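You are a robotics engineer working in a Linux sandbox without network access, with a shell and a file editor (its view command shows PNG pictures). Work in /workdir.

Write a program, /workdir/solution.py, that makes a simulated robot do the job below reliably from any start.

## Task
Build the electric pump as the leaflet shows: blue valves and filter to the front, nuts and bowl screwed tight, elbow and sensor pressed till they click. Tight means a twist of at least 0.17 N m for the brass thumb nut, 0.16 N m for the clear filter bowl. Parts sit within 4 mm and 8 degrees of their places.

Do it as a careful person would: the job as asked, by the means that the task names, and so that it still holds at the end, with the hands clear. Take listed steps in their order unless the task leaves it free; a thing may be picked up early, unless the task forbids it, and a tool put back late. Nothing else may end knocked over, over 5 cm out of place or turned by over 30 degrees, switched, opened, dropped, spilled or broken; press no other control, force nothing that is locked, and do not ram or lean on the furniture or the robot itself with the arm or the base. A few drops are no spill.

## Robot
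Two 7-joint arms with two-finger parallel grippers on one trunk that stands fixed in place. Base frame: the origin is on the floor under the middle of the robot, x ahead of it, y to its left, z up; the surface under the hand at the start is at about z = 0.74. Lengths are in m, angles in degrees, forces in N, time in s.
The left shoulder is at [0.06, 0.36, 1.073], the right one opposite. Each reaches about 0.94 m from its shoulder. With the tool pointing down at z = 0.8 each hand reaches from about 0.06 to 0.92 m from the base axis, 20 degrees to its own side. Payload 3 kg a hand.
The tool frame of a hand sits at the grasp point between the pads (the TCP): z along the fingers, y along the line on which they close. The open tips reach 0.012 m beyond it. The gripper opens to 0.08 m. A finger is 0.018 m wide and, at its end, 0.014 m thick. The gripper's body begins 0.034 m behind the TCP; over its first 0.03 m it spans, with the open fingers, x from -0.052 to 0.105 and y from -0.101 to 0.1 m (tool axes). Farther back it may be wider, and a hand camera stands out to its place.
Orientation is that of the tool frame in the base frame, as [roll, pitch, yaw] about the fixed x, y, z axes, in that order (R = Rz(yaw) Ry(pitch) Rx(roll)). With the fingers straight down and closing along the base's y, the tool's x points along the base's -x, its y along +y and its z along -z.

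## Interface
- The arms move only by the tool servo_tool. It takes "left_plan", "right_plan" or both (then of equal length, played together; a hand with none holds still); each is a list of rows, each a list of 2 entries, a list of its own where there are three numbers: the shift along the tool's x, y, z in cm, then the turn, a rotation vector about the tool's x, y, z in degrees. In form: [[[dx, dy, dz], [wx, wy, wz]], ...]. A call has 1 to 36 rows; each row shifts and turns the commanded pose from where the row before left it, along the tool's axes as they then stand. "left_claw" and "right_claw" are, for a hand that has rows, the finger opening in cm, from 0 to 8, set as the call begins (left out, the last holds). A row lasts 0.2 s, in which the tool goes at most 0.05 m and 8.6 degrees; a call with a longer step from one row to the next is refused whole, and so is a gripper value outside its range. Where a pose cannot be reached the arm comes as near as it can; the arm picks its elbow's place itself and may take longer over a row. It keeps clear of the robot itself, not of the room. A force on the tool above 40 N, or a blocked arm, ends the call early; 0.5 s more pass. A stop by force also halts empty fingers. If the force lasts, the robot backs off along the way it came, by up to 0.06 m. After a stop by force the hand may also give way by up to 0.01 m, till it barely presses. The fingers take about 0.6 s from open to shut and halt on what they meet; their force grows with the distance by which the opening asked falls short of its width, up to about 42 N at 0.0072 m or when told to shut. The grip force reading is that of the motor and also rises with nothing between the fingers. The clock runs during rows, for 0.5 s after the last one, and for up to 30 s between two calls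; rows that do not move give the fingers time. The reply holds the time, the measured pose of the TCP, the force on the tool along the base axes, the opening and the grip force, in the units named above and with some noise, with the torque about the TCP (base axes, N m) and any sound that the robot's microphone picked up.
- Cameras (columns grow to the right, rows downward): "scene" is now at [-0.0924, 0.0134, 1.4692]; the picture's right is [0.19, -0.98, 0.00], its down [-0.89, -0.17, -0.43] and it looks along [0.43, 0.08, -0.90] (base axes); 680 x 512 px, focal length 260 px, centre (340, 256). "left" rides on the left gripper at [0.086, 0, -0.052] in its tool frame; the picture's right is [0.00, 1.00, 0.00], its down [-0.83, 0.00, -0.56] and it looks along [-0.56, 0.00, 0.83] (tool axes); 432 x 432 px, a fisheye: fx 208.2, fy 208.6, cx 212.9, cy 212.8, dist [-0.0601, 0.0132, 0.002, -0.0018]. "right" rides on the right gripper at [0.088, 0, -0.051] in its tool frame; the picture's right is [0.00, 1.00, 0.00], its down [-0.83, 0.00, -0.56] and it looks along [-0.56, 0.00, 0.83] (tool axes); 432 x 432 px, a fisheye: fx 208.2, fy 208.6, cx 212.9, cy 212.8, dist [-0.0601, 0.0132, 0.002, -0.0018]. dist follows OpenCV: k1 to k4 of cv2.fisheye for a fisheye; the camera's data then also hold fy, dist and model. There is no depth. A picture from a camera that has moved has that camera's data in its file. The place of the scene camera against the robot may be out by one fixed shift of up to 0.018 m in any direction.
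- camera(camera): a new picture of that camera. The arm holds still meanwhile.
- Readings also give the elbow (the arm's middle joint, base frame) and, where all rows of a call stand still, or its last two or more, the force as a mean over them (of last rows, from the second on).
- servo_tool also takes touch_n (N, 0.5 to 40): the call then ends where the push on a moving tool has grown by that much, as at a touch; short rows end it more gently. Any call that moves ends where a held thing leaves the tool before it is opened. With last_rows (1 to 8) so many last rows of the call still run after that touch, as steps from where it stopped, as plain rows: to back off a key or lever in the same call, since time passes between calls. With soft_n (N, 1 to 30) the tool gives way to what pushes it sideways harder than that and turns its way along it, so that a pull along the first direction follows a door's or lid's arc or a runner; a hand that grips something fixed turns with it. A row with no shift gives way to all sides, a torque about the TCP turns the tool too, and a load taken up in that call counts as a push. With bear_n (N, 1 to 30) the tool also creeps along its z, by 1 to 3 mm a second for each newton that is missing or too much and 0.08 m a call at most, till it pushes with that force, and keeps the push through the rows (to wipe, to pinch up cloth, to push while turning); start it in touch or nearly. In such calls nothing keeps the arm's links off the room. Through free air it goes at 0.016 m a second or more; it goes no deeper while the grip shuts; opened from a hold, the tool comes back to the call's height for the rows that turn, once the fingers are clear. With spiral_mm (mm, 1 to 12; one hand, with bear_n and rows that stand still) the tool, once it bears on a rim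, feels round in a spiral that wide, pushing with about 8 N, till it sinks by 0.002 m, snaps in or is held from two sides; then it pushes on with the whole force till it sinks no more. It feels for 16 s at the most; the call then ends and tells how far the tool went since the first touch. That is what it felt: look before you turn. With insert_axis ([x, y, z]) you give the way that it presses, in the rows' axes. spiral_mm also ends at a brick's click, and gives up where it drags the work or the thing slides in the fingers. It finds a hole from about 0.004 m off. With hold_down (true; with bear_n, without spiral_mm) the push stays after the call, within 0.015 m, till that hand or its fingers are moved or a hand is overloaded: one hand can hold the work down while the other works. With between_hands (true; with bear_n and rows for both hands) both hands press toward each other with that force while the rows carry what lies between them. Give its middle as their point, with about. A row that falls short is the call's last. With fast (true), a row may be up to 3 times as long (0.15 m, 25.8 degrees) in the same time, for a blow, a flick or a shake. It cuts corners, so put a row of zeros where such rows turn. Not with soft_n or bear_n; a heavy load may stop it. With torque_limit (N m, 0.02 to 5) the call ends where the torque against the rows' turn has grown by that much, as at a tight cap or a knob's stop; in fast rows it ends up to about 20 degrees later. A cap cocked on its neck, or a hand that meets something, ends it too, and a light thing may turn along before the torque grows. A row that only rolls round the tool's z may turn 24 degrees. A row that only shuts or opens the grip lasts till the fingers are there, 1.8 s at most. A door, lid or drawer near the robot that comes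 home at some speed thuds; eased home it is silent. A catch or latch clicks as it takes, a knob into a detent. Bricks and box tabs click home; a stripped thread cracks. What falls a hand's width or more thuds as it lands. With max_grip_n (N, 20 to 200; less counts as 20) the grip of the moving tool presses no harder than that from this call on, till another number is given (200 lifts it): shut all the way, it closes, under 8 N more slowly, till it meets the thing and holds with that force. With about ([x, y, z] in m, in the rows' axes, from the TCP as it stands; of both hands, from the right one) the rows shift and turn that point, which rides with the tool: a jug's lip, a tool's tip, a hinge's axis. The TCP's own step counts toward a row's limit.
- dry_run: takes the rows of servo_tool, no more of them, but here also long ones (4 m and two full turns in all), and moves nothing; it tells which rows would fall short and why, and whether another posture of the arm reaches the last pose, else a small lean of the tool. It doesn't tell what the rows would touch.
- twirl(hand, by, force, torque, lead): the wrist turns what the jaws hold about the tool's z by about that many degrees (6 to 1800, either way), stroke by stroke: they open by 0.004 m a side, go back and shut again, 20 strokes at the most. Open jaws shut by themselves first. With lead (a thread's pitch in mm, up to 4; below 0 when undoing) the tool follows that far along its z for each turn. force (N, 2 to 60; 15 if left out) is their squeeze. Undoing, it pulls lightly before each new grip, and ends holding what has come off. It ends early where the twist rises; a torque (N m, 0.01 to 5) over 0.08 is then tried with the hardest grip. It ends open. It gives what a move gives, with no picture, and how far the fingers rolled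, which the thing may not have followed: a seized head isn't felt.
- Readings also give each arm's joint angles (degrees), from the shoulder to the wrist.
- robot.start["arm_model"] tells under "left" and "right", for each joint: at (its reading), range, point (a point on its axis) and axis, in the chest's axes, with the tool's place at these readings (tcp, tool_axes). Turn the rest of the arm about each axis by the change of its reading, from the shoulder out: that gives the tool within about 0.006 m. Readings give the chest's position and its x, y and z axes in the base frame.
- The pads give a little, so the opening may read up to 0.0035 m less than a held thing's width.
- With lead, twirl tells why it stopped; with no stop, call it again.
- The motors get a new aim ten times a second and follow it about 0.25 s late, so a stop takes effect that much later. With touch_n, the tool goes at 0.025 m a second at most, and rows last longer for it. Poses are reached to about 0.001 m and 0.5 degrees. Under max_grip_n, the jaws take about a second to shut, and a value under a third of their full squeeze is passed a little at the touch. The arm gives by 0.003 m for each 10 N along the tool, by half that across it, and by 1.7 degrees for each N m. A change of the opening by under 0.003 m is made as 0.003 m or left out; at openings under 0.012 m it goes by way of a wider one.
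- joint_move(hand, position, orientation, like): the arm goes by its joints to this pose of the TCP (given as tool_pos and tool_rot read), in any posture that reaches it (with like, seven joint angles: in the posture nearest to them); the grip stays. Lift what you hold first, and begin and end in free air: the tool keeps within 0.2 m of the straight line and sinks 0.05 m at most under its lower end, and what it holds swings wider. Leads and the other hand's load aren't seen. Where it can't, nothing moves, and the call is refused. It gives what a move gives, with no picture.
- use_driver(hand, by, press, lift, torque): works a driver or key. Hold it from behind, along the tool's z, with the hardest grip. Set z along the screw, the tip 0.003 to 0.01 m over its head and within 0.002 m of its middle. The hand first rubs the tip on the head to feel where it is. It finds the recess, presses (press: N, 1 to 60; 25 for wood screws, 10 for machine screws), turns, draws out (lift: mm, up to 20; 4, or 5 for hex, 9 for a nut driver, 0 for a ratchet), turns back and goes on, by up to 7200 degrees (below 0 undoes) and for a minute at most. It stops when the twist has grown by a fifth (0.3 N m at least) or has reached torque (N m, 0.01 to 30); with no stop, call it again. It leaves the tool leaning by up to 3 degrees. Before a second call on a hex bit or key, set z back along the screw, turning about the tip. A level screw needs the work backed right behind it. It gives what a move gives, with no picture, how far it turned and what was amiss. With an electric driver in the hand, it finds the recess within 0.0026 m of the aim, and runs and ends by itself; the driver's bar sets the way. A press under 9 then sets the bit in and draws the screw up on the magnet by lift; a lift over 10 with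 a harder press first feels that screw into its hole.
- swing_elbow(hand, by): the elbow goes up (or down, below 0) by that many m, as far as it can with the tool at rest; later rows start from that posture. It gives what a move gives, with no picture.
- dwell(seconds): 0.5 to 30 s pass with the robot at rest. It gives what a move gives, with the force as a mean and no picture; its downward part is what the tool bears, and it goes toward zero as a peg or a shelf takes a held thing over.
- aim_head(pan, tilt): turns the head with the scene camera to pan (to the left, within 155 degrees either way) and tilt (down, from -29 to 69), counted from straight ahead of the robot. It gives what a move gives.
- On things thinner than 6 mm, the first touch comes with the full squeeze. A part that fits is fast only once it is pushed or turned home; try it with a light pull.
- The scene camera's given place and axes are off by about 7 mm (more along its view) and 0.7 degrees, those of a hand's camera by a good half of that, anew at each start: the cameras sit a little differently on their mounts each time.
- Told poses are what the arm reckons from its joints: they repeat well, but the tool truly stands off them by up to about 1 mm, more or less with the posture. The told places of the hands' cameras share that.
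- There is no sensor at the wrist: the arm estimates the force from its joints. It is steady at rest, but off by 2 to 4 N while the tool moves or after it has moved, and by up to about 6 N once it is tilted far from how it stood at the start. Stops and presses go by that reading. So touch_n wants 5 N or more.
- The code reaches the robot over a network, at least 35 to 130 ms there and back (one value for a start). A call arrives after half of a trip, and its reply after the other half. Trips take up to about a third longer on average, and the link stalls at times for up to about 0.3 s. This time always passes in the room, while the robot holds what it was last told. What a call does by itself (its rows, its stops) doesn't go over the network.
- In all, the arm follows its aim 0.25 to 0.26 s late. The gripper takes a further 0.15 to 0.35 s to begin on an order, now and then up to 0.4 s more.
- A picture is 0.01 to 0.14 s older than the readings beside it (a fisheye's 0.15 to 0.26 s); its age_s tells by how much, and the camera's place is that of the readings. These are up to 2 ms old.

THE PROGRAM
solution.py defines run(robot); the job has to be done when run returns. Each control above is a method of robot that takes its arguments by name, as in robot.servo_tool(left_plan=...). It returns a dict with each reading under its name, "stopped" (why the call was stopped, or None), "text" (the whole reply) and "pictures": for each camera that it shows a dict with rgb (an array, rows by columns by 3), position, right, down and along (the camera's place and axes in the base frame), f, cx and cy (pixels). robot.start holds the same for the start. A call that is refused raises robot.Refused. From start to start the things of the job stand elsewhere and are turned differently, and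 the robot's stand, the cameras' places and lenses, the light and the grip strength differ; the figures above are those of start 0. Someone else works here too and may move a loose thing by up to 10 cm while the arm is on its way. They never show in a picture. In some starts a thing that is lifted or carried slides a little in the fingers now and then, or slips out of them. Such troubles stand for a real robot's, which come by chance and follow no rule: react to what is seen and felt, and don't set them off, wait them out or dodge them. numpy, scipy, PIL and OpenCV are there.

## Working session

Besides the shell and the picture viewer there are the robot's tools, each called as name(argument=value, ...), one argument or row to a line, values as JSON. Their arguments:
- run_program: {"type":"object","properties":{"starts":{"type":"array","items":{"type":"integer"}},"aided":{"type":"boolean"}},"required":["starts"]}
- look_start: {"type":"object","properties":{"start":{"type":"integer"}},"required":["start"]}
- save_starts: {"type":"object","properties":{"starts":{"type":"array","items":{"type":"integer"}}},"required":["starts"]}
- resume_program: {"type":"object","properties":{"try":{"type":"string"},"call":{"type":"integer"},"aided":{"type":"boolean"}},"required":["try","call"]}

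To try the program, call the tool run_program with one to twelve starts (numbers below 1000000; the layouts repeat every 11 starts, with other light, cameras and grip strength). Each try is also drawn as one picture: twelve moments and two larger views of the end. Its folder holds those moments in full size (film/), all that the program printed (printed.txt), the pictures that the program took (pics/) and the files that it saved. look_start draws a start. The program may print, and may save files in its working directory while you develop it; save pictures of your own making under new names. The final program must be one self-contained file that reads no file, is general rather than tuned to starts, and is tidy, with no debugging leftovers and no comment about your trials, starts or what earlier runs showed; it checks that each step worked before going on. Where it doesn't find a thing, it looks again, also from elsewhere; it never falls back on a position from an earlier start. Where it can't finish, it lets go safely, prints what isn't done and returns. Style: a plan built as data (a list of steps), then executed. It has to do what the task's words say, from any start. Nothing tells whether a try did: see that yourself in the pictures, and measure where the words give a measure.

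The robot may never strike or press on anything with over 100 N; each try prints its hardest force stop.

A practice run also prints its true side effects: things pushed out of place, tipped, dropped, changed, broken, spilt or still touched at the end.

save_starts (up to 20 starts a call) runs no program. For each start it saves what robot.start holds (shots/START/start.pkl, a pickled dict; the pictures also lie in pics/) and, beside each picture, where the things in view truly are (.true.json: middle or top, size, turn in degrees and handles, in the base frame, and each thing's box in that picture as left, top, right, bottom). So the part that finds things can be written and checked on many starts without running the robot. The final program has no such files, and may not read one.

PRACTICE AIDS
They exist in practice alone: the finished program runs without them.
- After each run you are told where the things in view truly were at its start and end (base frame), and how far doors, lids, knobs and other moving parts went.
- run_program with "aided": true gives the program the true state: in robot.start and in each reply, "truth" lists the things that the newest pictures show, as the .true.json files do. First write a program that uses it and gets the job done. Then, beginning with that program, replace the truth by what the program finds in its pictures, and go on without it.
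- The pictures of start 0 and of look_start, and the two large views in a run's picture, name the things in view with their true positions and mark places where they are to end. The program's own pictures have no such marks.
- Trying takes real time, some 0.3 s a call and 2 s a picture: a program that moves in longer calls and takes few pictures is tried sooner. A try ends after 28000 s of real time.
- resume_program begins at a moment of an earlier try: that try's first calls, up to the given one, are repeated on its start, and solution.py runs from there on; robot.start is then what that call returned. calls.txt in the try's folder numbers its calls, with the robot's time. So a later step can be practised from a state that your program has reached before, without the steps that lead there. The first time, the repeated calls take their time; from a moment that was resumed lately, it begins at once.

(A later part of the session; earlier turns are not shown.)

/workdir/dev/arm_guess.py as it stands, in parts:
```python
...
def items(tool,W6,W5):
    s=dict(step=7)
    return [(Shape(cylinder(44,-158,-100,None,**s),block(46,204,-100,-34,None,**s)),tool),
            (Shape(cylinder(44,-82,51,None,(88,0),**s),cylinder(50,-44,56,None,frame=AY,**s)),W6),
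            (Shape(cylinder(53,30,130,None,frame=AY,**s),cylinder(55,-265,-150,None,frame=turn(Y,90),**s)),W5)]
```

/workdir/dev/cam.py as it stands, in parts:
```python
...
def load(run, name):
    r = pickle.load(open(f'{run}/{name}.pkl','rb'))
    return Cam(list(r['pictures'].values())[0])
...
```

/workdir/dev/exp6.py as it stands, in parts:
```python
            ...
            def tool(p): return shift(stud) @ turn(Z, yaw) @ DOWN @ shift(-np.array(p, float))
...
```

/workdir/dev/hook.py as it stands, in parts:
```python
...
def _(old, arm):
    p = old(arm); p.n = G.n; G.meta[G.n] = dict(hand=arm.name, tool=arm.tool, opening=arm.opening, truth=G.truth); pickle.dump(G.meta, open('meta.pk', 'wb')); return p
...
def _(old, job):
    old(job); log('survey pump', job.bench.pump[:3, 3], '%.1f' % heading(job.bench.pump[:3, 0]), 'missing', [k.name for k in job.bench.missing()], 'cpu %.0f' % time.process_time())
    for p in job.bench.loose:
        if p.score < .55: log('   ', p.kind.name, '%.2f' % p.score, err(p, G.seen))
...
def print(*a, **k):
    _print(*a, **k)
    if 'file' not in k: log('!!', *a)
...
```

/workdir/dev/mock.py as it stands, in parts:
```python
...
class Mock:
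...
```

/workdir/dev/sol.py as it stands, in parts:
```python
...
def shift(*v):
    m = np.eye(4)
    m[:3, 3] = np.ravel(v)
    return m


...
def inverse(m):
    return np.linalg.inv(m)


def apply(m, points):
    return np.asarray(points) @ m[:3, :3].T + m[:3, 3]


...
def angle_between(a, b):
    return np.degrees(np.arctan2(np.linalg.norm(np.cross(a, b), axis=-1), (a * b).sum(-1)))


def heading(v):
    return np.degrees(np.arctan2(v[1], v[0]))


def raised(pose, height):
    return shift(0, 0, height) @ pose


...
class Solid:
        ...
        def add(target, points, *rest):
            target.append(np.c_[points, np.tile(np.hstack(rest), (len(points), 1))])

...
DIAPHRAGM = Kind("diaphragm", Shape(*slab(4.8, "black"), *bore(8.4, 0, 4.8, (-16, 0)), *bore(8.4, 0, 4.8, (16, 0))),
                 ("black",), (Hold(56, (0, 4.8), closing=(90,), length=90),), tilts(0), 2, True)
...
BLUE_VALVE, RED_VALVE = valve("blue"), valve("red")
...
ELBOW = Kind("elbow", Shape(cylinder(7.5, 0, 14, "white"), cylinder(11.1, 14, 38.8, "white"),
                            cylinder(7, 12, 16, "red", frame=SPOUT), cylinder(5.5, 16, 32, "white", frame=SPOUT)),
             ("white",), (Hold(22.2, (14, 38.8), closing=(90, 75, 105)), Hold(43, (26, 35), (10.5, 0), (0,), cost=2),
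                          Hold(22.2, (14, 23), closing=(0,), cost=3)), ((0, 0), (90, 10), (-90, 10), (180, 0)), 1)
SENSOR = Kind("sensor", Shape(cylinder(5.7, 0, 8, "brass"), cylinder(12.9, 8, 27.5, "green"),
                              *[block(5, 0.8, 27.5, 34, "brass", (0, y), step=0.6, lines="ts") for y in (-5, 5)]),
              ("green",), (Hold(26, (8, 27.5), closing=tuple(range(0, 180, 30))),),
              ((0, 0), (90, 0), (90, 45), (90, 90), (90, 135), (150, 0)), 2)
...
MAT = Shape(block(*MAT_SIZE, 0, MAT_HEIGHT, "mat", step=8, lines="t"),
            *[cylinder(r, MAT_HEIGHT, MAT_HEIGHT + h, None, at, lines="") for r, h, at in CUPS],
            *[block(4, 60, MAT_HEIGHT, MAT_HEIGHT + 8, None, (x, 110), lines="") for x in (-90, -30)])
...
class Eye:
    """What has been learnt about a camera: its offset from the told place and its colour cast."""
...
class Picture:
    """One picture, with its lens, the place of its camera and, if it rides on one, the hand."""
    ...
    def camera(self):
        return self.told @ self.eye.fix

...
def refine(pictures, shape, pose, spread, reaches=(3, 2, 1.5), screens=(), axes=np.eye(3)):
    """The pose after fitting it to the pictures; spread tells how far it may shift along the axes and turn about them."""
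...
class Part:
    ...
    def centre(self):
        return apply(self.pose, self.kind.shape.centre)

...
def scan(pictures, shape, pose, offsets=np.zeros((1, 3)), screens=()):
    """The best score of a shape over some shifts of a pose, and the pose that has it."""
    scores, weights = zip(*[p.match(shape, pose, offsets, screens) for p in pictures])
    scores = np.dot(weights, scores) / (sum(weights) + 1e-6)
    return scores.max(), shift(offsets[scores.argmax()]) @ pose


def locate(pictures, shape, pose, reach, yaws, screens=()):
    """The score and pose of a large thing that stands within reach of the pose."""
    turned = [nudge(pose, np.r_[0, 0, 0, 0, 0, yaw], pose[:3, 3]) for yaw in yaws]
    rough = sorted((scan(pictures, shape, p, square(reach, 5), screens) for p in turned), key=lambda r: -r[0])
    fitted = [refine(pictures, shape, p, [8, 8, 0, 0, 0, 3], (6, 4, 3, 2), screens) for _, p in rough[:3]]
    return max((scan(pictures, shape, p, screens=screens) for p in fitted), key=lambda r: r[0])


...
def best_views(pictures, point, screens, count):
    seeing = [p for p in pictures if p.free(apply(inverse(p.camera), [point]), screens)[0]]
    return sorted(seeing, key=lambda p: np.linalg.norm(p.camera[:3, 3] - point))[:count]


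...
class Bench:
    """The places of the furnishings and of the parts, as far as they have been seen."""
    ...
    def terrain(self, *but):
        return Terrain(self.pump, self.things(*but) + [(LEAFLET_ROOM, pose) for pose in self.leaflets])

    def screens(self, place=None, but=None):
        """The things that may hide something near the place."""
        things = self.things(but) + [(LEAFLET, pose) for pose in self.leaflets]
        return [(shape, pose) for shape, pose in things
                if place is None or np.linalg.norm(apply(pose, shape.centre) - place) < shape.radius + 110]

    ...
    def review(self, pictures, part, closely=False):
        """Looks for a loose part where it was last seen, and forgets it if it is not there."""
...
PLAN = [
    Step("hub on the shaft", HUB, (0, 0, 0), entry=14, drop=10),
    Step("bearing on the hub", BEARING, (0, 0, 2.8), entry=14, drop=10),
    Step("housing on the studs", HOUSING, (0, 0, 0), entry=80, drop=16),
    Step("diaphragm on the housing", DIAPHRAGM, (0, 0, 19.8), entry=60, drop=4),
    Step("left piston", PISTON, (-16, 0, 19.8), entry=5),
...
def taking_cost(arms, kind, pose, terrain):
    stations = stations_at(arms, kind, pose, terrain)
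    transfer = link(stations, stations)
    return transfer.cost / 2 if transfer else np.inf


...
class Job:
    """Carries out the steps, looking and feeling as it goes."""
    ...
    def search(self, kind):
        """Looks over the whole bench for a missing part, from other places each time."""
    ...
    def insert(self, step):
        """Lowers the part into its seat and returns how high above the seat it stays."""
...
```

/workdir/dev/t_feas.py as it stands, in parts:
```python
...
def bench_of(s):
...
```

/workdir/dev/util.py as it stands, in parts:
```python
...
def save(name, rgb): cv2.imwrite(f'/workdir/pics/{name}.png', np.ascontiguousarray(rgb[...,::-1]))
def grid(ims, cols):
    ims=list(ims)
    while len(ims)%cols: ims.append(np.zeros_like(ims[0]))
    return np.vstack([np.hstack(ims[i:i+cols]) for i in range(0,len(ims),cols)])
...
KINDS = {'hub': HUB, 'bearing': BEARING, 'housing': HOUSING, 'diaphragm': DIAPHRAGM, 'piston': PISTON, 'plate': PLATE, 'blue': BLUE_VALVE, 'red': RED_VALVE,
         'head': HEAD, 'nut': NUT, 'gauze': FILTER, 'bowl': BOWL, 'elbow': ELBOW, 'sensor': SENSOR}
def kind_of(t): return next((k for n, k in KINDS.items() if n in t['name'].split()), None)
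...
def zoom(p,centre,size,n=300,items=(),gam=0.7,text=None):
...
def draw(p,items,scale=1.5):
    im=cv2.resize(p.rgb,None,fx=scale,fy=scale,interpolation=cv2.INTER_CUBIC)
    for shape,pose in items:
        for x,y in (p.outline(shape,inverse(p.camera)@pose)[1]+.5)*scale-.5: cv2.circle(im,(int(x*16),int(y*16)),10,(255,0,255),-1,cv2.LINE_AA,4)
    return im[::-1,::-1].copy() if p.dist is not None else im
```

```bash
cd /workdir/runs; grep -v "TOUCH\|it sank\|twirl\| in -\?[0-9]" 018_start408/log.txt | cut -c1-150 | grep -v "^[0-9]* [0-9]*s ==" | grep -v "valve 0\|thumb nut"
```

```text
32 55s survey pump [693.5 210.4 842. ] -89.9 missing [] cpu 51
32 55s take hub [  49. -109.] left c3 0 0 (0, 0, 0)
37 95s   saw hub 0.80 moved 0 e[-0.9  0.6  1.2] tilt 0/0
44 110s   held w19.9 before e[-0.7  0.9  0.6] tilt 0/0 after e[-0.5  0.7  1.9] tilt 0/0
52 121s   inspect 0.77 [-0.1 -1.1 -1.5] e[-0.6 -0.6 -0.3] tilt 0/0
52 121s slide bearing [ 42. 155.] left c10 [ -4.2 -19.6] 10
56 156s   saw bearing 0.78 moved 2 e[0.7 1.3 1.4] tilt 0/0
60 170s     servo {'bear_n': 5} z 771.3 w 79.8 [ 1.2 -0.1  4.9]   
61 172s take bearing [ 37. 138.] left c8 0 0 (0, 0, 2.8)
65 191s   saw bearing 0.66 moved 2 e[0.8 0.6 1.4] tilt 0/0
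72 207s   held w33.6 before e[ 0.1 -0.3  0.5] tilt 0/0 after e[-0.1 -0.5  1.5] tilt 1/0
81 225s   inspect 0.63 [-0.7 -0.4  0. ] e[-0.2  0.   0.2] tilt 0/0
81 225s take housing [ -47. -123.] left c7 10 10 (0, 0, 0)
85 239s   saw housing 0.83 moved 1 e[-1.   0.2  0.8] tilt 0/0 yaw 0
92 253s   held w55.4 before e[-0.1  0.5  0.7] tilt 0/0 yaw -0 after e[-0.7  0.1  1.4] tilt 0/0 yaw -0
100 270s   inspect 0.86 [ 0.5 -0.   1.5] e[0.  0.4 2.3] tilt 0/0 yaw -0
100 270s slide diaphragm [197. 153.] left c8 [-20.  -92.9] 23
104 302s   saw diaphragm 0.83 moved 3 e[0.2 0.4 1.4] tilt 0/0 yaw 0
108 319s     servo {'bear_n': 5} z 765.7 w 80.1 [ 1.7 -1.9  3.8]   
109 321s take diaphragm [176.  60.] left c9 0 0 (0, 0, 19.8)
113 327s   LOST diaphragm 0.83 moved 0 e[-40.7   7.2  -6.6] tilt 0/0 yaw -4
113 327s   FOUND diaphragm [185. 101.] 0.87 e[ 0.2 -0.9  0.7] tilt 3/0 yaw 0
113 327s !! diaphragm on the housing: the diaphragm is no longer there
113 327s take diaphragm [185. 101.] left c6 10 10 (0, 0, 19.8)
117 337s   saw diaphragm 0.87 moved 1 e[-0.2 -0.5  0.7] tilt 3/0 yaw 0
117 337s   LOST filter 0.65 moved 0 e[ 26.3 -10.4   0.9] tilt 0/0
117 337s   FOUND filter [279. 101.] 0.71 e[-0.7  1.5  0.9] tilt 0/0
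124 352s   held w55.4 before e[ 0.3 -0.3 -0.2] tilt 0/2 yaw 0 after e[-0.4 -1.1  0.5] tilt 1/2 yaw 0
132 367s   inspect 0.86 [-0.  -1.1 -1.5] e[-0.5 -0.7 -0.3] tilt 0/0 yaw -0
132 367s take piston [ 360. -102.] left c5 0 0 (-16, 0, 19.8)
136 379s   LOST piston 0.84 moved 0 e[20.   4.   1.3] tilt 0/0
136 379s   FOUND piston [ 364. -123.] 0.92 e[-0.4  0.5  1.3] tilt 0/0
136 379s   FOUND red valve [ 325. -101.] 0.86 e[-0.6  0.5  1.7] tilt 0/0
136 379s   FOUND blue valve [ 270. -105.] 0.75 e[-0.8  0.1  2.2] tilt 0/0
136 379s !! left piston: the piston is no longer there
136 379s take piston [ 364. -123.] left c5 0 0 (-16, 0, 19.8)
140 391s   saw piston 0.87 moved 0 e[-0.4  0.4  1.3] tilt 0/0
147 406s   held w22.1 before e[0.1 0.6 0.7] tilt 0/0 after e[0.1 0.6 0.7] tilt 0/0
155 416s   inspect 0.82 [-1.1 -0.6  0. ] e[-0.6 -0.1  0.1] tilt 0/0
155 416s take piston [441. -86.] left c6 10 10 (16, 0, 19.8)
159 425s   saw piston 0.90 moved 1 e[-0.7  1.2  1.3] tilt 0/0
166 440s   held w21.8 before e[0.5 1.6 0.9] tilt 0/0 after e[0.5 1.5 2. ] tilt 0/0
174 449s   inspect 0.90 [-1.1 -0.8  0. ] e[-0.5  0.7  0.1] tilt 0/0
174 449s take valve plate [-182.  -20.] left c18 20 20 to [  52. -116.]
178 457s   saw valve plate 1.00 moved 1 e[-0.2  0.   0.9] tilt 0/0 yaw -0
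185 472s   held w55.2 before e[-0.3 -1.1  0.7] tilt 0/0 yaw 0 after e[-1.  -0.4  2. ] tilt 0/0 yaw -0
190 482s take valve plate [  52. -115.] left c3 0 0 (0, 0, 24.8)
194 487s   saw valve plate 0.93 moved 2 e[-0.5  0.2  0.9] tilt 0/0 yaw -0
194 487s   FOUND blue valve [ 171. -115.] 0.63 e[ -3.3 -10.9  -0.6] tilt 94/0
201 503s   held w55.7 before e[-0.  -0.7  0.6] tilt 0/0 yaw 0 after e[-0.5 -0.2  1.6] tilt 0/0 yaw 0
209 518s   inspect 0.93 [-0.1 -0.   1.5] e[-0.6  0.4  2.2] tilt 0/0 yaw 0
209 518s take red valve [ 325. -101.] left c3 0 0 (-16, 12, 36.4)
213 528s   FOUND red valve [ 214. -108.] 0.81 e[-0.   1.  -0.7] tilt 0/0
220 544s   held w12.9 before e[ 1.   0.2 -1.8] tilt 0/8 after e[ 0.9 -1.3  0.8] tilt 9/8
229 562s   inspect 0.77 [0.1 0.  0. ] e[0.6 1.6 0.7] tilt 0/0
229 562s take red valve [ 214. -108.] left c3 0 0 (16, 12, 36.4)
240 586s   held w10.6 before e[ 0.4  1.  -0.6] tilt 0/1 after e[ 0.4 -0.5  0.9] tilt 8/1
249 600s   inspect 0.71 [-1.2  0.8 -0.2] e[0.4 2.3 0.5] tilt 0/0
249 600s take blue valve [ 269. -105.] left c3 0 0 (-16, -12, 36.4)
260 623s   held w10.9 before e[ 0.5  0.2 -1.3] tilt 0/2 after e[1.2 0.5 0.5] tilt 4/2
268 633s   inspect 0.78 [-1.5 -0.2  0. ] e[-1.   0.3  0.7] tilt 0/0
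268 633s take blue valve [ 160. -112.] left c4 5 10 (16, -12, 36.4)
279 655s   held w10.6 before e[ 1.2  0.1 -1. ] tilt 0/1 after e[ 3.4 -1.8 -1.9] tilt 12/1
288 675s   inspect 0.74 [ 0.1  0.2 -1.5] e[-1.3  1.7 -0.8] tilt 0/0
288 675s SEARCH pump head
296 687s   FOUND pump head [-400.  -68.] 0.72 e[-0.8  1.2  0.6] tilt 0/0 yaw 1
296 687s take pump head [-400.  -68.] left c3 10 10 (0, 0, 42.8)
300 700s   saw pump head 0.81 moved 1 e[-0.3  0.6  0.6] tilt 0/0 yaw 1
307 716s   held w56.0 before e[ 0.6 -0.3  0.4] tilt 0/0 yaw -0 after e[0.4 0.8 2.5] tilt 0/0 yaw -0
311 741s     servo {'bear_n': 10, 'spiral_mm': 4} z 903.1 w 56.0 [ 4.  -0.9  4.2]   
316 747s   inspect 0.79 [-0.1  2.1  1.5] e[-0.6  1.6  1.9] tilt 0/0 yaw -0
321 761s   LOST sensor 0.63 moved 0 (no truth)
321 761s   FOUND sensor [350.  27.] 0.73 e[-20.9   7.2   4. ] tilt 0/0 yaw 9
328 779s   held w23.5 before e[ 0.4 -1.7  0.3] tilt 0/0 after e[ 0.2 -1.   0.5] tilt 4/0
348 972s   held w24.1 before e[0.1 0.9 0.7] tilt 0/0 after e[-0.1  0.5  2. ] tilt 0/0
357 1144s take filter [279. 101.] right c2 10 10 (0, -48, 61)
362 1159s   saw filter 0.64 moved 3 e[ 1.4 -0.1  0.9] tilt 0/0
369 1174s   held w24.4 before e[0.9 0.5 1.3] tilt 0/0 after e[-0.2 -0.5  2. ] tilt 4/0
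378 1188s   inspect 0.59 [-0.8 -1.5  1.5] e[-1.3 -1.2  2.4] tilt 0/0
378 1188s take bowl [353. 146.] right c9 13 10 to [220.  16.]
382 1198s   saw bowl 0.85 moved 1 e[2.6 0.  0.3] tilt 3/0
389 1210s   held w42.3 before e[ 1.3 -0.1  0.3] tilt 0/3 after e[ 1.3 -0.2  1.1] tilt 0/3
394 1221s take bowl [220.  16.] left c1 0 0 (0, -48, 73.7)
399 1235s   saw bowl 0.94 moved 3 e[-0.3 -0.1 -0.3] tilt 0/0
406 1249s   held w42.3 before e[ 0.4  1.  -0.4] tilt 0/0 after e[0.2 0.6 1.7] tilt 1/0
410 1273s     servo {'bear_n': 10, 'spiral_mm': 4} z 942.0 w 42.3 [ 8.5 -3.   3.2]   
413 1338s take elbow [365. -37.] left c1 0 0 (0, 41, 56.8)
417 1352s   saw elbow 0.68 moved 0 e[-0.3  0.   1. ] tilt 0/0 yaw 1
424 1367s   held w21.0 before e[0.1 0.5 1.1] tilt 0/2 yaw 1 after e[0.1 0.5 1.1] tilt 0/2 yaw 1
429 1376s     servo {'bear_n': 20} z 934.7 w 21.0 [-6.   1.6 19.9]   
430 1378s     servo {'bear_n': 30} z 932.7 w 21.0 [-14.4   3.   29.4]  snap 
432 1382s take sensor [350.  26.] left c6 20 20 (0, 0, 61.8)
436 1399s   saw sensor 0.65 moved 1 e[-1.2  0.6  4. ] tilt 0/0 yaw -3
442 1414s     servo  z 894.3 w 0.0 [-2.5 -3.   0.4] the held thing left the tool thud 
449 1426s !! sensor in the middle port: the sensor slipped out of the fingers
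449 1426s take sensor [298.  52.] left c24 30 30 to [192.  11.]
453 1451s   saw sensor 0.73 moved 5 e[-0.9  3.3  0. ] tilt 164/180 yaw 30
453 1451s !! sensor in the middle port: the sensor lies otherwise than it seemed
453 1451s take sensor [295.  55.] left c27 44 30 to [192.  11.]
458 1482s   saw sensor 0.80 moved 2 e[ 0.1  2.3 -1.1] tilt 174/180 yaw 22
458 1482s !! sensor in the middle port: the sensor lies otherwise than it seemed
458 1482s take sensor [296.  56.] right c62 15 10 to [202.  -2.]
463 1513s   saw sensor 0.81 moved 2 e[ 0.7  0.4 -1.1] tilt 174/180 yaw 25
470 1530s   held w24.9 before e[ 1.1 -0.7 -0.9] tilt 150/155 yaw 23 after e[ 1.2 -0.7 -1.1] tilt 150/155 yaw 22
475 1540s take sensor [208.   4.] right c26 30 30 to [222.  14.]
479 1561s   saw sensor 0.37 moved 8 e[ 1.4 -3.2 -0.2] tilt 90/180 yaw -10
479 1561s !! sensor in the middle port: the sensor lies otherwise than it seemed
479 1561s !! sensor in the middle port: there is no way to take the sensor
479 1561s SEARCH sensor
489 1581s take sensor [207.   8.] right c62 4 10 to [202.  -2.]
493 1611s   saw sensor 0.61 moved 2 e[ 0.3  2.1 -1.7] tilt 168/180 yaw -27
500 1628s   held w24.6 before e[ 2.5 -1.7 -0.2] tilt 150/162 yaw -27 after e[ 2.6 -1.3 -0.9] tilt 154/162 yaw -27
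505 1638s take sensor [207.   4.] right c26 30 30 to [222.  14.]
509 1663s   saw sensor 0.38 moved 7 e[ 1.8 -2.3 -0.2] tilt 90/180 yaw -63
509 1663s !! sensor in the middle port: the sensor lies otherwise than it seemed
509 1663s !! sensor in the middle port: there is no way to take the sensor
509 1663s SEARCH sensor
519 1684s take sensor [209.   9.] right c61 6 10 to [200.   4.]
523 1721s   saw sensor 0.68 moved 3 e[ 1.1 -0.6 -2.2] tilt 170/180 yaw 36
523 1721s !! sensor in the middle port: the sensor lies otherwise than it seemed
523 1721s take sensor [211.   8.] right c62 10 10 to [200.   4.]
527 1747s   saw sensor 0.74 moved 1 e[ 2.3 -0.6 -2.2] tilt 170/180 yaw 32
534 1764s   held w24.6 before e[-0.1 -2.8 -0.7] tilt 150/160 yaw 32 after e[-0.2 -1.7 -1.2] tilt 158/160 yaw 31
539 1775s take sensor [209.   4.] left c25 30 30 to [192.  11.]
544 1800s   saw sensor 0.60 moved 4 e[2.4 0.7 0.4] tilt 159/180 yaw -48
544 1800s !! sensor in the middle port: the sensor lies otherwise than it seemed
544 1800s take sensor [212.   6.] right c61 9 0 to [200.   4.]
549 1833s   saw sensor 0.57 moved 1 e[ 2.9 -0.7  0.4] tilt 159/180 yaw -45
556 1850s   held w24.9 before e[ 0.5 -2.2  1.1] tilt 150/171 yaw -44 after e[ 0.3 -0.3 -2.6] tilt 166/171 yaw -44
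561 1861s take sensor [207.   4.] left c26 30 30 to [192.  11.]
566 1886s   saw sensor 0.62 moved 4 e[1.4 0.9 1.7] tilt 160/180 yaw 67
566 1886s !! sensor in the middle port: the sensor lies otherwise than it seemed
566 1886s take sensor [211.   5.] left c61 1 10 to [200.   4.]
570 1916s   saw sensor 0.52 moved 1 e[2.8 1.5 1.7] tilt 160/180 yaw 73
577 1932s   held w24.6 before e[ 0.9 -2.1  1.7] tilt 150/170 yaw 73 after e[ 0.6 -1.5 -1.7] tilt 166/170 yaw 72
579 1936s     servo  z 806.4 w 24.6 [-1.5 -1.5 -2.4] the arm was blocked (hand on something outside)  
581 1940s take sensor [217.   4.] right c24 40 20 to [191.   4.]
582 1956s     swing {'by': np.float64(0.07444581314519315)} z 861.9 w 29.7 [-1.3 -1.2 -1.4]   
587 1968s   LOST sensor 1.00 moved 0 e[-2.1 40.  36.5] tilt 150/44 yaw -77
587 1968s !! sensor in the middle port: the sensor is no longer there
587 1968s take sensor [262.   8.] left c24 40 20 to [192.  11.]
592 1995s   LOST sensor 0.59 moved 0 e[  4.2 -39.    3.9] tilt 150/44 yaw 85
592 1995s !! sensor in the middle port: the sensor is no longer there
592 1995s take sensor [228.   4.] left c3 0 0 (0, 0, 61.8)
596 2008s   LOST sensor 0.55 moved 0 e[  1.1 -20.3   5. ] tilt 0/44 yaw -77
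596 2008s !! sensor in the middle port: the sensor is no longer there
596 2008s !! Stopped: too many setbacks.  Not done: sensor in the middle port.
597 2019s end cpu 573 mem 1316
```

```bash
cd /workdir; cat dev/util.py; ls runs/018_start408 | head -20; ls runs/018_start408/pics | sed -n '1,6p;60,80p'; sed -n '/== diaphragm/,/== left piston/p' runs/018_start408/log.txt; grep -n "10[4-9]\|110" runs/018_start408/calls.txt | cut -c1-260 | head
```

```text
import pickle, numpy as np, cv2, glob, json
from sol import *
def save(name, rgb): cv2.imwrite(f'/workdir/pics/{name}.png', np.ascontiguousarray(rgb[...,::-1]))
def grid(ims, cols):
    ims=list(ims)
    while len(ims)%cols: ims.append(np.zeros_like(ims[0]))
    return np.vstack([np.hstack(ims[i:i+cols]) for i in range(0,len(ims),cols)])
EYES={}
def eye_of(run,h):
    k=(run.rstrip('/').split('start')[-1],h)
    if k not in EYES:
        EYES[k]=Eye()
        try: EYES[k].fix,EYES[k].cast=pickle.load(open(f'/workdir/dev/cal/{k[0]}.pk','rb'))[h]
        except (OSError,KeyError): pass
    return EYES[k]
def loadpic(run,name):
    r=pickle.load(open(f'{run}/{name}.pkl','rb')); h,d=list(r['pictures'].items())[0]; st=r.get('state'); tool=None; op=0
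    if st and h!='scene':
        tool=shift(np.array(st[h+'_tool_pos'])*1000); tool[:3,:3]=Rotation.from_euler('xyz',st[h+'_tool_rot'],degrees=True).as_matrix(); op=st[h+'_width']*1000
    p=Picture(d,eye_of(run,h),tool,op); p.hand=h; p.truth=r.get('truth'); p.name=name
    return p
np.set_printoptions(precision=2,suppress=True,linewidth=200)
KINDS = {'hub': HUB, 'bearing': BEARING, 'housing': HOUSING, 'diaphragm': DIAPHRAGM, 'piston': PISTON, 'plate': PLATE, 'blue': BLUE_VALVE, 'red': RED_VALVE,
         'head': HEAD, 'nut': NUT, 'gauze': FILTER, 'bowl': BOWL, 'elbow': ELBOW, 'sensor': SENSOR}
def kind_of(t): return next((k for n, k in KINDS.items() if n in t['name'].split()), None)
def pose_of(t):
    k = kind_of(t); return shift(np.array(t['centre']) * 1000) @ turn(Z, t['yaw']) @ shift(-k.shape.centre)
STANDS={0:(494.1,160),7:(494.1,160),10:(494,160),2:(744,110),3:(694,110),5:(694,110),9:(694,110),4:(644.1,159.2),6:(594.1,160),8:(444,210),1:(744,210)}
def survey(s): return [loadpic(f'../runs/013_start{s}',n) for n in 'L0 L1 L2 L3 L4 L5 R0 R1 R2 R3 R4 R5'.split()]
def zoom(p,centre,size,n=300,items=(),gam=0.7,text=None):
    t=np.array(centre,float); c=p.camera[:3,3]; d=unit(t-c); a=np.cross(d,Z)
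    if np.linalg.norm(a)<0.2: a=np.cross(d,X)
    a=unit(a); b=np.cross(d,a); i,j=np.meshgrid(*[(np.arange(n)-n/2+.5)*size/n]*2)
    im=cv2.remap(p.rgb,p.project(t+i[...,None]*a+j[...,None]*b).astype(np.float32),None,cv2.INTER_CUBIC)
    im=(255*(im/255.)**gam).astype(np.uint8)
    for k,(shape,pose) in enumerate(items):
        P=apply(pose,p.outline(shape,inverse(p.camera)@pose)[0])-c; P=P*(((t-c)@d)/(P@d))[:,None]+c-t
        for x,y in zip(P@a*n/size+n/2-.5,P@b*n/size+n/2-.5): cv2.circle(im,(int(x*16),int(y*16)),12,[(255,0,255),(0,255,255)][k%2],-1,cv2.LINE_AA,4)
    if text: cv2.putText(im,text,(2,12),0,0.42,(255,255,0),1,cv2.LINE_AA)
    return im
def draw(p,items,scale=1.5):
    im=cv2.resize(p.rgb,None,fx=scale,fy=scale,interpolation=cv2.INTER_CUBIC)
    for shape,pose in items:
        for x,y in (p.outline(shape,inverse(p.camera)@pose)[1]+.5)*scale-.5: cv2.circle(im,(int(x*16),int(y*16)),10,(255,0,255),-1,cv2.LINE_AA,4)
    return im[::-1,::-1].copy() if p.dist is not None else im
calls.txt
film
film.png
log.txt
meta.pk
pics
printed.txt
s0032_choose.pk
s0032_step.pk
s0037_review.pk
s0044_held.pk
s0052_choose.pk
s0052_inspect.pk
s0052_step.pk
s0056_review.pk
s0061_choose.pk
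s0065_review.pk
s0072_held.pk
s0081_choose.pk
s0081_inspect.pk
000_left.json
000_left.png
000_right.json
000_right.png
000_scene.json
000_scene.png
102_left.png
105_left.json
105_left.png
107_left.json
107_left.png
115_left.json
115_left.png
122_left.json
122_left.png
124_left.json
124_left.png
127_left.json
127_left.png
129_left.json
129_left.png
137_left.json
137_left.png
139_left.json
139_left.png
141_left.json
141_left.png
100 270s == diaphragm on the housing cpu 127
100 270s slide diaphragm [197. 153.] left c8 [-20.  -92.9] 23
104 302s   saw diaphragm 0.83 moved 3 e[0.2 0.4 1.4] tilt 0/0 yaw 0
108 319s     servo {'bear_n': 5} z 765.7 w 80.1 [ 1.7 -1.9  3.8]   
109 321s take diaphragm [176.  60.] left c9 0 0 (0, 0, 19.8)
113 327s   LOST diaphragm 0.83 moved 0 e[-40.7   7.2  -6.6] tilt 0/0 yaw -4
113 327s   LOST thumb nut 0.93 moved 0 e[24.6 -6.3  1.3] tilt 0/0
113 327s   FOUND diaphragm [185. 101.] 0.87 e[ 0.2 -0.9  0.7] tilt 3/0 yaw 0
113 327s   FOUND thumb nut [292. -43.] 0.95 e[-0.6 -0.5  1.3] tilt 0/0
113 327s !! diaphragm on the housing: the diaphragm is no longer there
113 327s take diaphragm [185. 101.] left c6 10 10 (0, 0, 19.8)
117 337s   saw diaphragm 0.87 moved 1 e[-0.2 -0.5  0.7] tilt 3/0 yaw 0
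117 337s   LOST filter 0.65 moved 0 e[ 26.3 -10.4   0.9] tilt 0/0
117 337s   FOUND filter [279. 101.] 0.71 e[-0.7  1.5  0.9] tilt 0/0
124 352s   held w55.4 before e[ 0.3 -0.3 -0.2] tilt 0/2 yaw 0 after e[-0.4 -1.1  0.5] tilt 1/2 yaw 0
127 361s   in 5.2
132 367s   inspect 0.86 [-0.  -1.1 -1.5] e[-0.5 -0.7 -0.3] tilt 0/0 yaw -0
132 367s == left piston cpu 169
42:42 105.2 s servo_tool
43:43 109.8 s servo_tool
44:44 109.8 s camera
45:45 110.7 s servo_tool
104:104 301.6 s camera
105:105 305.9 s servo_tool
106:106 308.2 s servo_tool
107:107 310.9 s servo_tool
108:108 318.7 s servo_tool
109:109 320.8 s servo_tool
```

```bash
cd /workdir/dev; cat > rr.py <<'EOF'
"""access to a logged run"""
from util import *
import os, re, sol
NAMES={k.name:k for k in KINDS.values()}
class Run:
    def __init__(s,name):
        s.dir=glob.glob(f'/workdir/runs/*{name}')[-1]; s.meta=pickle.load(open(s.dir+'/meta.pk','rb'))
        fs=sorted((f for f in glob.glob(s.dir+'/pics/*.png') if re.search(r'/\d+_(left|right)\.png',f) and '/000_' not in f),key=lambda f:int(os.path.basename(f).split('_')[0]))
        s.files=dict(zip(sorted(s.meta),fs)); assert len(fs)==len(s.meta),(len(fs),len(s.meta))
        s.eyes={h:Eye(*e) for h,e in s.state(s.tags('step')[0])['eyes'].items()} if s.tags('step') else {h:Eye() for h in ('left','right')}
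    def tags(s,t): return sorted(glob.glob(f'{s.dir}/s*_{t}.pk'))
    def state(s,f): return pickle.load(open(f if '/' in f else f'{s.dir}/{f}.pk','rb'))
    def pic(s,n):
        m=s.meta[n]; f=s.files[n]; d=json.load(open(f[:-3]+'json')); d['rgb']=cv2.imread(f)[...,::-1].copy()
        p=Picture(d,s.eyes[m['hand']],m['tool'],m['opening']); p.truth=m['truth']; p.n=n; p.hand=m['hand']; return p
    def bench(s,st):
        if isinstance(st,str): st=s.state(st)
        b=Bench(st['pump'],st['mat'],[x.kind for x in PLAN]); b.leaflets=st['leaf']
        b.loose=[Part(NAMES[n],p,sc) for n,p,sc in st['loose']]; b.built=[Part(NAMES[n],p,sc) for n,p,sc in st['built']]; return b
def truth_of(part,truth):
    ts=[t for t in truth if kind_of(t) is part.kind]
    return min(ts,key=lambda t:np.linalg.norm(np.array(t['centre'])*1000-part.centre)) if ts else None
EOF
cat > /tmp/a.py <<'EOF'
import sys; sys.path.insert(0,'/workdir/dev')
from rr import *
r=Run('018_start408'); print([(n,os.path.basename(r.files[n])) for n in sorted(r.files) if 98<n<125]); print(json.load(open(r.files[104][:-3]+'json')))
b=r.bench('s0100_choose'); 
for ns in ([102,104],[111,113],[115,117],[134,136]):
    ps=[r.pic(n) for n in ns if n in r.meta]; sc,m=locate(ps,MAT,b.mat,45,range(-8,9,2)); print(ns,'%.2f'%sc,(inverse(b.mat)@m)[:2,3],heading((inverse(b.mat)@m)[:3,0]))
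save('a',grid([draw(r.pic(n),[(MAT,b.mat)],1.3) for n in (104,113)],2))
print([t for t in r.meta[458]['truth'] if 'sensor' in t['name']])
EOF
export OMP_NUM_THREADS=1 OPENBLAS_NUM_THREADS=1; python3 /tmp/a.py
```

```text
[(100, '124_left.png'), (102, '127_left.png'), (104, '129_left.png'), (111, '137_left.png'), (113, '139_left.png'), (115, '141_left.png'), (117, '144_left.png'), (124, '151_left.png')]
{'position': [0.7518, 0.0683, 0.8462], 'right': [0.8433, 0.5339, -0.0619], 'down': [0.334, -0.4302, 0.8387], 'along': [0.421, -0.7279, -0.5411], 'f': 208.2, 'cx': 212.9, 'cy': 212.8, 'fy': 208.6, 'dist': [-0.0601, 0.0132, 0.002, -0.0018], 'model': 'fisheye', 'age_s': 0.223}
[102, 104] 0.53 [-0.98  0.7 ] -0.06343229992922175
[111, 113] 0.60 [ -5.67 -27.03] 3.9214858054183988
[115, 117] 0.54 [ -5.86 -27.62] 3.8800943560651535
[134, 136] 0.66 [ -6.22 -27.84] 3.7988571375693665
[{'name': 'green pressure sensor', 'centre': [0.75, -0.088, 0.762], 'size': [0.026, 0.026, 0.028], 'yaw': -27.0, 'tilt': 180, 'foot_top_z': [0.748, 0.775]}]
```

View /workdir/pics/a.png

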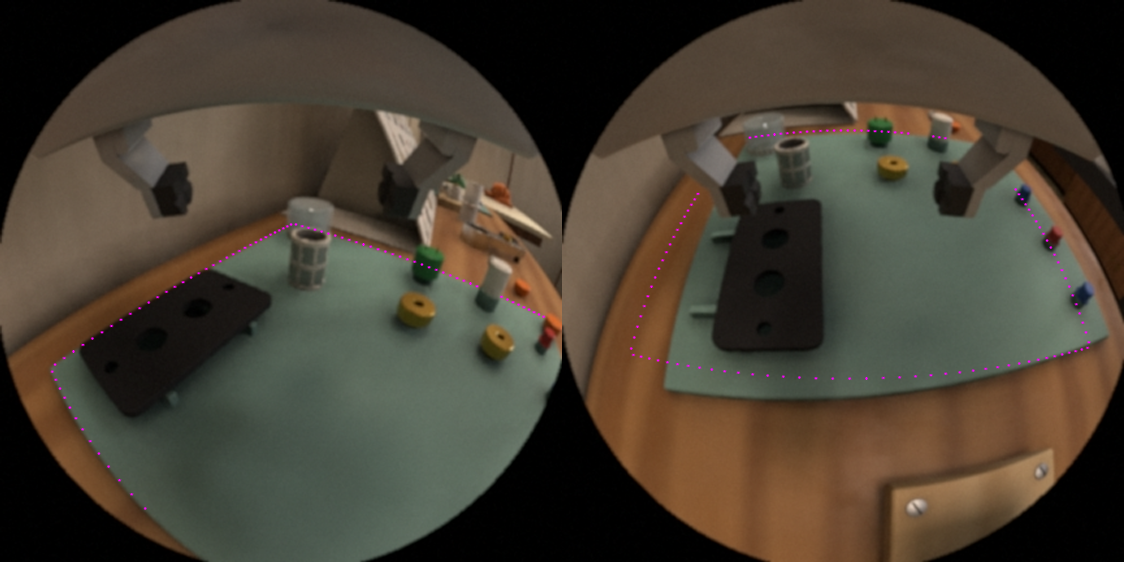

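```bash
cd /workdir
cd dev; cat t_feas.py | head -30; cat > /tmp/a.py <<'EOF'
import sys; sys.path.insert(0,'/workdir/dev')
from rr import *
from t_feas import bench_of
import mock
job=Job(mock.Mock(0))
for s in range(308,319):
    b=bench_of(s); b=b[0] if isinstance(b,tuple) else b
    p=next(p for p in b.loose if p.kind is DIAPHRAGM); ter=b.terrain(p)
    print(s%11,p.centre.round(),'%.0f'%heading(b.mat[:3,0]),[round(taking_cost(job.arms,DIAPHRAGM,shift(-d*b.mat[:3,1])@p.pose,ter),1) for d in (0,10,20,27,35,45,55)],flush=True)
EOF
export OMP_NUM_THREADS=1 OPENBLAS_NUM_THREADS=1; python3 /tmp/a.py
```

```text
from util import *
import time, sys, mock
NAMES={k.name:k for k in KINDS.values()}
def bench_of(s):
    cal=pickle.load(open(f'cal/{s}.pk','rb')); T=pickle.load(open(f'../runs/013_start{s}/T.pkl','rb'))
    b=Bench(cal['pump'],cal['mat'],[st.kind for st in PLAN]); b.leaflets=cal['leaf']
    b.loose=[Part(NAMES[n],p,sc) for n,p,sc in pickle.load(open(f'cal/{s}_found.pk','rb'))]
    for p in b.loose:
        t=[t for t in T if kind_of(t) is p.kind and np.linalg.norm(np.array(t['centre'])*1000-p.centre)<12]
        if t and t[0]['tilt']==0 and p.kind is not SENSOR and p.kind is not ELBOW: p.pose=pose_of(t[0]); p.pose[2,3]=t[0]['foot_top_z'][0]*1000+b.pump[2,3]-841
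        elif t and t[0]['tilt']==101: p.pose=shift(*(np.array(t[0]['centre'][:2])*1000),b.mat[2,3]+8)@resting_poses(p.kind,101,0)[(s*5)%12]
    return b
def go(s):
    b=bench_of(s); arms=Job(mock.Mock(0)).arms; out=[]
    for st in PLAN:
        part=next((p for p in b.loose if p.kind is st.kind),None)
        if part is None: continue
        ter=b.terrain(part); g=grips_of(st.kind); src=[Station(a,g,likenesses(st.kind,part.pose),ter) for a in arms]
        tr=link(src,src)
        if not tr or tr.cost>14: out.append('%s%s %s'%(st.kind.name,apply(inverse(b.pump),part.centre)[:2].round(),'NONE' if not tr else '%.0f'%tr.cost))
        b.loose.remove(part); b.built.append(Part(st.kind,b.pump@shift(st.seat)))
    print(s%11,b.pump[:2,3].round(),out,flush=True)
if __name__=='__main__':
    import multiprocessing as mp
    with mp.Pool(2) as P: P.map(go,[308+int(a) for a in sys.argv[1:]] or range(308,319),1)
0 [609. -30. 758.] -90 [np.float64(0.9), np.float64(0.9), np.float64(0.9), np.float64(0.9), np.float64(0.9), np.float64(0.9), np.float64(0.9)]
1 [847.  13. 758.] -90 [inf, inf, inf, inf, inf, np.float64(3.4), np.float64(2.5)]
2 [888. -56. 759.] -87 [inf, inf, inf, inf, inf, inf, inf]
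3 [809. -80. 758.] -90 [np.float64(2.1), np.float64(1.3), np.float64(0.9), np.float64(0.9), np.float64(0.9), np.float64(0.9), np.float64(0.9)]
4 [759. -30. 758.] -90 [np.float64(0.9), np.float64(0.9), np.float64(0.9), np.float64(0.9), np.float64(0.9), np.float64(0.9), np.float64(0.9)]
5 [840. -93. 758.] -88 [inf, np.float64(4.9), np.float64(2.8), np.float64(2.2), np.float64(1.4), np.float64(0.9), np.float64(0.9)]
6 [709. -30. 758.] -90 [np.float64(0.9), np.float64(0.9), np.float64(0.9), np.float64(0.9), np.float64(0.9), np.float64(0.9), np.float64(0.9)]
7 [601. -22. 759.] -83 [np.float64(0.9), np.float64(0.9), np.float64(0.9), np.float64(0.9), np.float64(0.9), np.float64(0.9), np.float64(0.9)]
8 [559.  20. 758.] -90 [np.float64(0.9), np.float64(0.9), np.float64(0.9), np.float64(0.9), np.float64(0.9), np.float64(0.9), np.float64(0.9)]
9 [804. -74. 758.] -89 [np.float64(1.8), np.float64(1.3), np.float64(0.9), np.float64(0.9), np.float64(0.9), np.float64(0.9), np.float64(0.9)]
10 [624. -35. 758.] -91 [np.float64(0.9), np.float64(0.9), np.float64(0.9), np.float64(0.9), np.float64(0.9), np.float64(0.9), np.float64(0.9)]
```

```bash
cd /workdir/dev; cat > t_rev.py <<'EOF'
from rr import *
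import sys
def go(name):
    r=Run(name); out=[]
    for f in r.tags('review'):
        st=r.state(f); b=r.bench(st); part=b.loose[st['part']]; ps=[r.pic(n) for n in st['pics']]; t=truth_of(part,ps[-1].truth)
        if not t or t['tilt']>0 or np.linalg.norm(np.array(t['centre'])*1000-part.centre)>12 or part.pose[2,2]<.99: continue
        c=np.array(t['centre'])*1000; sc=b.screens(part.centre,part); views=best_views(ps,part.centre,sc,4); k=part.kind
        pose=part.pose.copy(); pose=raised(pose,t['foot_top_z'][0]*1000+b.pump[2,3]-841-apply(pose,k.shape.corners)[:,2].min()); z0=pose[2,3]
        row=[]
        for spread,re in (([3,3,0,0,0,8],(4,2.5,1.5)),([2,2,3,0,0,5],(2.5,1.5)),([2,2,3,10,10,5],(2.5,1.5))):
            pose=refine(views,k.shape,pose,spread,re,sc); row+=[scan(views,k.shape,pose,screens=sc)[0],*(apply(pose,k.shape.centre)-c)[:2],pose[2,3]-z0,angle_between(pose[:3,2],Z)]
        out.append((name,ps[0].hand,k.name,row))
    return out
if __name__=='__main__':
    import multiprocessing as mp
    with mp.Pool(2) as P: R=sum(P.map(go,sys.argv[1:]),[])
    A=np.array([r[3] for r in R]).reshape(-1,3,5)
    for v in range(3): print(v,'lateral rms',np.sqrt((A[:,v,1:3]**2).sum(1).mean()).round(2),'gain max',np.sort(A[:,v,0]-A[:,0,0])[-5:].round(2))
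    for key in sorted({r[:2] for r in R}):
        m=[r[:2]==key for r in R]; print(key,sum(m),'fixed',A[m,0,1:3].mean(0),A[m,0,1:3].std(0),'dz',A[m,1,3].mean().round(1),A[m,1,3].std().round(1))
    for key in sorted({r[2] for r in R}):
        m=[r[2]==key for r in R]; print(key,sum(m),'score',A[m,0,0].round(2),'dz',A[m,1,3].round(1),'tilt',A[m,2,4].round())
EOF
export OMP_NUM_THREADS=1 OPENBLAS_NUM_THREADS=1; python3 t_rev.py 018_start403 018_start408 018_start411 018_start414
```

```text
0 lateral rms 0.99 gain max [0. 0. 0. 0. 0.]
1 lateral rms 0.91 gain max [0.05 0.05 0.05 0.07 0.08]
2 lateral rms 0.93 gain max [0.05 0.05 0.05 0.07 0.08]
('018_start403', 'left') 12 fixed [0.03 0.29] [0.38 0.25] dz 0.7 0.5
('018_start403', 'right') 6 fixed [ 0.75 -0.23] [0.73 0.37] dz 1.3 1.1
('018_start408', 'left') 20 fixed [-0.35  0.57] [0.4  0.61] dz 0.2 0.8
('018_start408', 'right') 2 fixed [-0.21  0.93] [1.4  0.06] dz -0.5 0.0
('018_start411', 'left') 11 fixed [ 0.59 -0.11] [0.55 0.54] dz 1.0 0.5
('018_start411', 'right') 8 fixed [ 0.39 -0.15] [0.57 0.47] dz 0.6 1.0
('018_start414', 'left') 12 fixed [-0.53 -0.32] [0.31 0.52] dz 0.4 0.8
('018_start414', 'right') 6 fixed [0.67 0.18] [0.7  1.09] dz 1.4 1.0
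bearing 6 score [0.51 0.79 0.48 0.58 0.71 0.51] dz [1.7 0.  0.6 2.  1.2 2.1] tilt [1. 3. 1. 1. 2. 1.]
blue valve 8 score [0.71 0.69 0.68 0.71 0.78 0.71 0.71 0.76] dz [0.5 0.  0.2 0.2 1.2 1.  0.4 1.1] tilt [1. 5. 2. 3. 2. 1. 2. 6.]
bowl 5 score [0.82 0.82 0.9  0.85 0.82] dz [ 0.8 -0.4 -1.1 -0.3  1. ] tilt [1. 3. 1. 1. 1.]
diaphragm 5 score [0.89 0.83 0.9  0.9  0.88] dz [ 0.4 -0.  -1.2  1.2  0.3] tilt [1. 1. 1. 0. 1.]
elbow 4 score [0.74 0.68 0.61 0.71] dz [ 0.6  0.8  1.9 -0.1] tilt [0. 0. 1. 1.]
filter 4 score [0.79 0.58 0.67 0.7 ] dz [ 1.4 -0.5 -0.2  2.1] tilt [0. 1. 2. 2.]
housing 4 score [0.86 0.83 0.87 0.87] dz [1.8 1.2 1.1 1.8] tilt [0. 1. 0. 0.]
hub 4 score [0.86 0.79 0.85 0.82] dz [3.2 1.1 1.8 2.9] tilt [1. 0. 1. 2.]
piston 10 score [0.9  0.78 0.78 0.88 0.9  0.9  0.92 0.85 0.8  0.92] dz [-0.3 -0.   0.2  0.  -0.3 -0.  -0.7 -0.3 -0.4  0.4] tilt [0. 1. 2. 2. 2. 2. 1. 2. 2. 6.]
pump head 4 score [0.73 0.81 0.76 0.7 ] dz [ 1.4 -0.   1.2  1. ] tilt [1. 1. 1. 1.]
red valve 8 score [0.81 0.85 0.83 0.86 0.86 0.83 0.82 0.8 ] dz [ 1.2  0.4 -0.2  0.1  1.   0.8  0.  -1.3] tilt [2. 1. 1. 2. 1. 2. 2. 0.]
sensor 2 score [0.63 0.68] dz [-1.4 -0.1] tilt [2. 2.]
thumb nut 8 score [0.93 0.95 0.94 0.9  0.89 0.95 0.91 0.93] dz [ 0.2  0.9  0.5  0.1  1.1  0.7  0.6 -0.2] tilt [2. 2. 0. 3. 4. 2. 3. 0.]
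valve plate 5 score [0.96 1.   0.94 0.87 0.87] dz [1.3 1.7 1.2 1.4 1.5] tilt [1. 0. 1. 0. 0.]
```

```bash
cd /workdir/dev; cat > /tmp/a.py <<'EOF'
import sys; sys.path.insert(0,'/workdir/dev')
from rr import *
ims=[]
for name in '018_start403 018_start408 018_start411 018_start414'.split():
    r=Run(name); seen=set()
    for f in r.tags('held'):
        st=r.state(f); k=NAMES[st['kind']]
        if k in (ELBOW,SENSOR,BLUE_VALVE) and k not in seen:
            seen.add(k); p=r.pic(st['pics'][0]); pose=p.tool@st['held']
            ims.append(zoom(p,apply(pose,k.shape.centre),75 if k is not BLUE_VALVE else 40,200,[],text=name[-3:])); ims.append(zoom(p,apply(pose,k.shape.centre),75 if k is not BLUE_VALVE else 40,200,[(k.shape,pose)]))
save('a',grid(ims,6))
EOF
export OMP_NUM_THREADS=1 OPENBLAS_NUM_THREADS=1; python3 /tmp/a.py
```

```text
(no output)
```

View /workdir/pics/a.png

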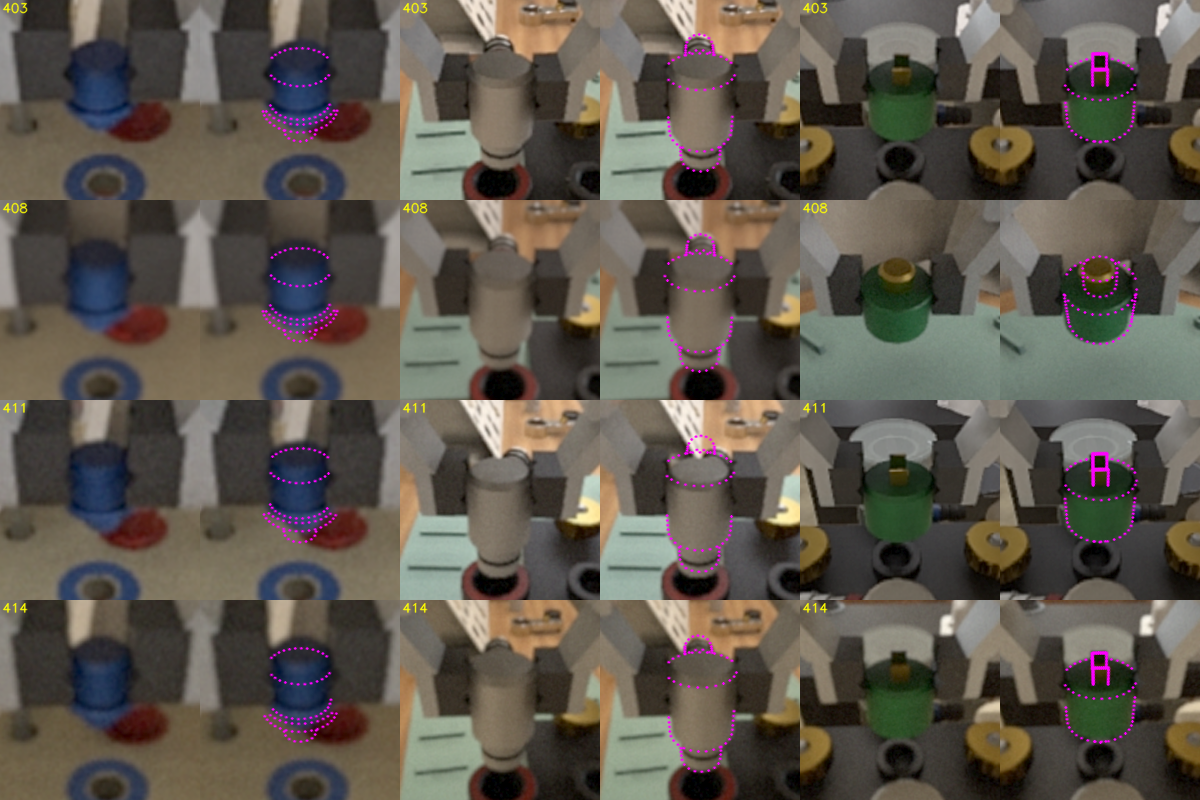

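```bash
cd /workdir/dev; cat > /tmp/a.py <<'EOF'
import sys; sys.path.insert(0,'/workdir/dev')
from rr import *
ims=[]
for name in '018_start403 018_start408 018_start411 018_start414'.split():
    r=Run(name)
    for f in r.tags('review'):
        st=r.state(f); b=r.bench(st); part=b.loose[st['part']]
        if part.kind is SENSOR:
            ps=[r.pic(n) for n in st['pics']]; y0=heading(part.pose[:3,0]); b.review(ps,part,True); t=truth_of(part,ps[-1].truth)
            print(name,'%.0f -> %.0f'%(y0,heading(part.pose[:3,0])),t and t['yaw'],part.pose[:3,3],[np.linalg.norm(p.camera[:3,3]-part.centre).round() for p in ps])
            for p in ps:
                c=apply(part.pose,(0,0,27)); ims+= [zoom(p,c,36,240,[],text=name[-3:]),zoom(p,c,36,240,[part.thing])]
            break
save('a',grid(ims,4))
EOF
export OMP_NUM_THREADS=1 OPENBLAS_NUM_THREADS=1; python3 /tmp/a.py
```

```text
018_start403 93 -> 97 None [ 514.96 -192.64  749.61] [np.float64(157.0), np.float64(156.0)]
018_start408 93 -> 91 -86.0 [ 719.75 -139.4   749.  ] [np.float64(173.0), np.float64(161.0)]
018_start411 90 -> 89 -90.0 [ 654.55 -190.32  749.6 ] [np.float64(160.0), np.float64(156.0)]
018_start414 104 -> 96 None [ 514.62 -193.21  749.92] [np.float64(145.0), np.float64(141.0)]
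```

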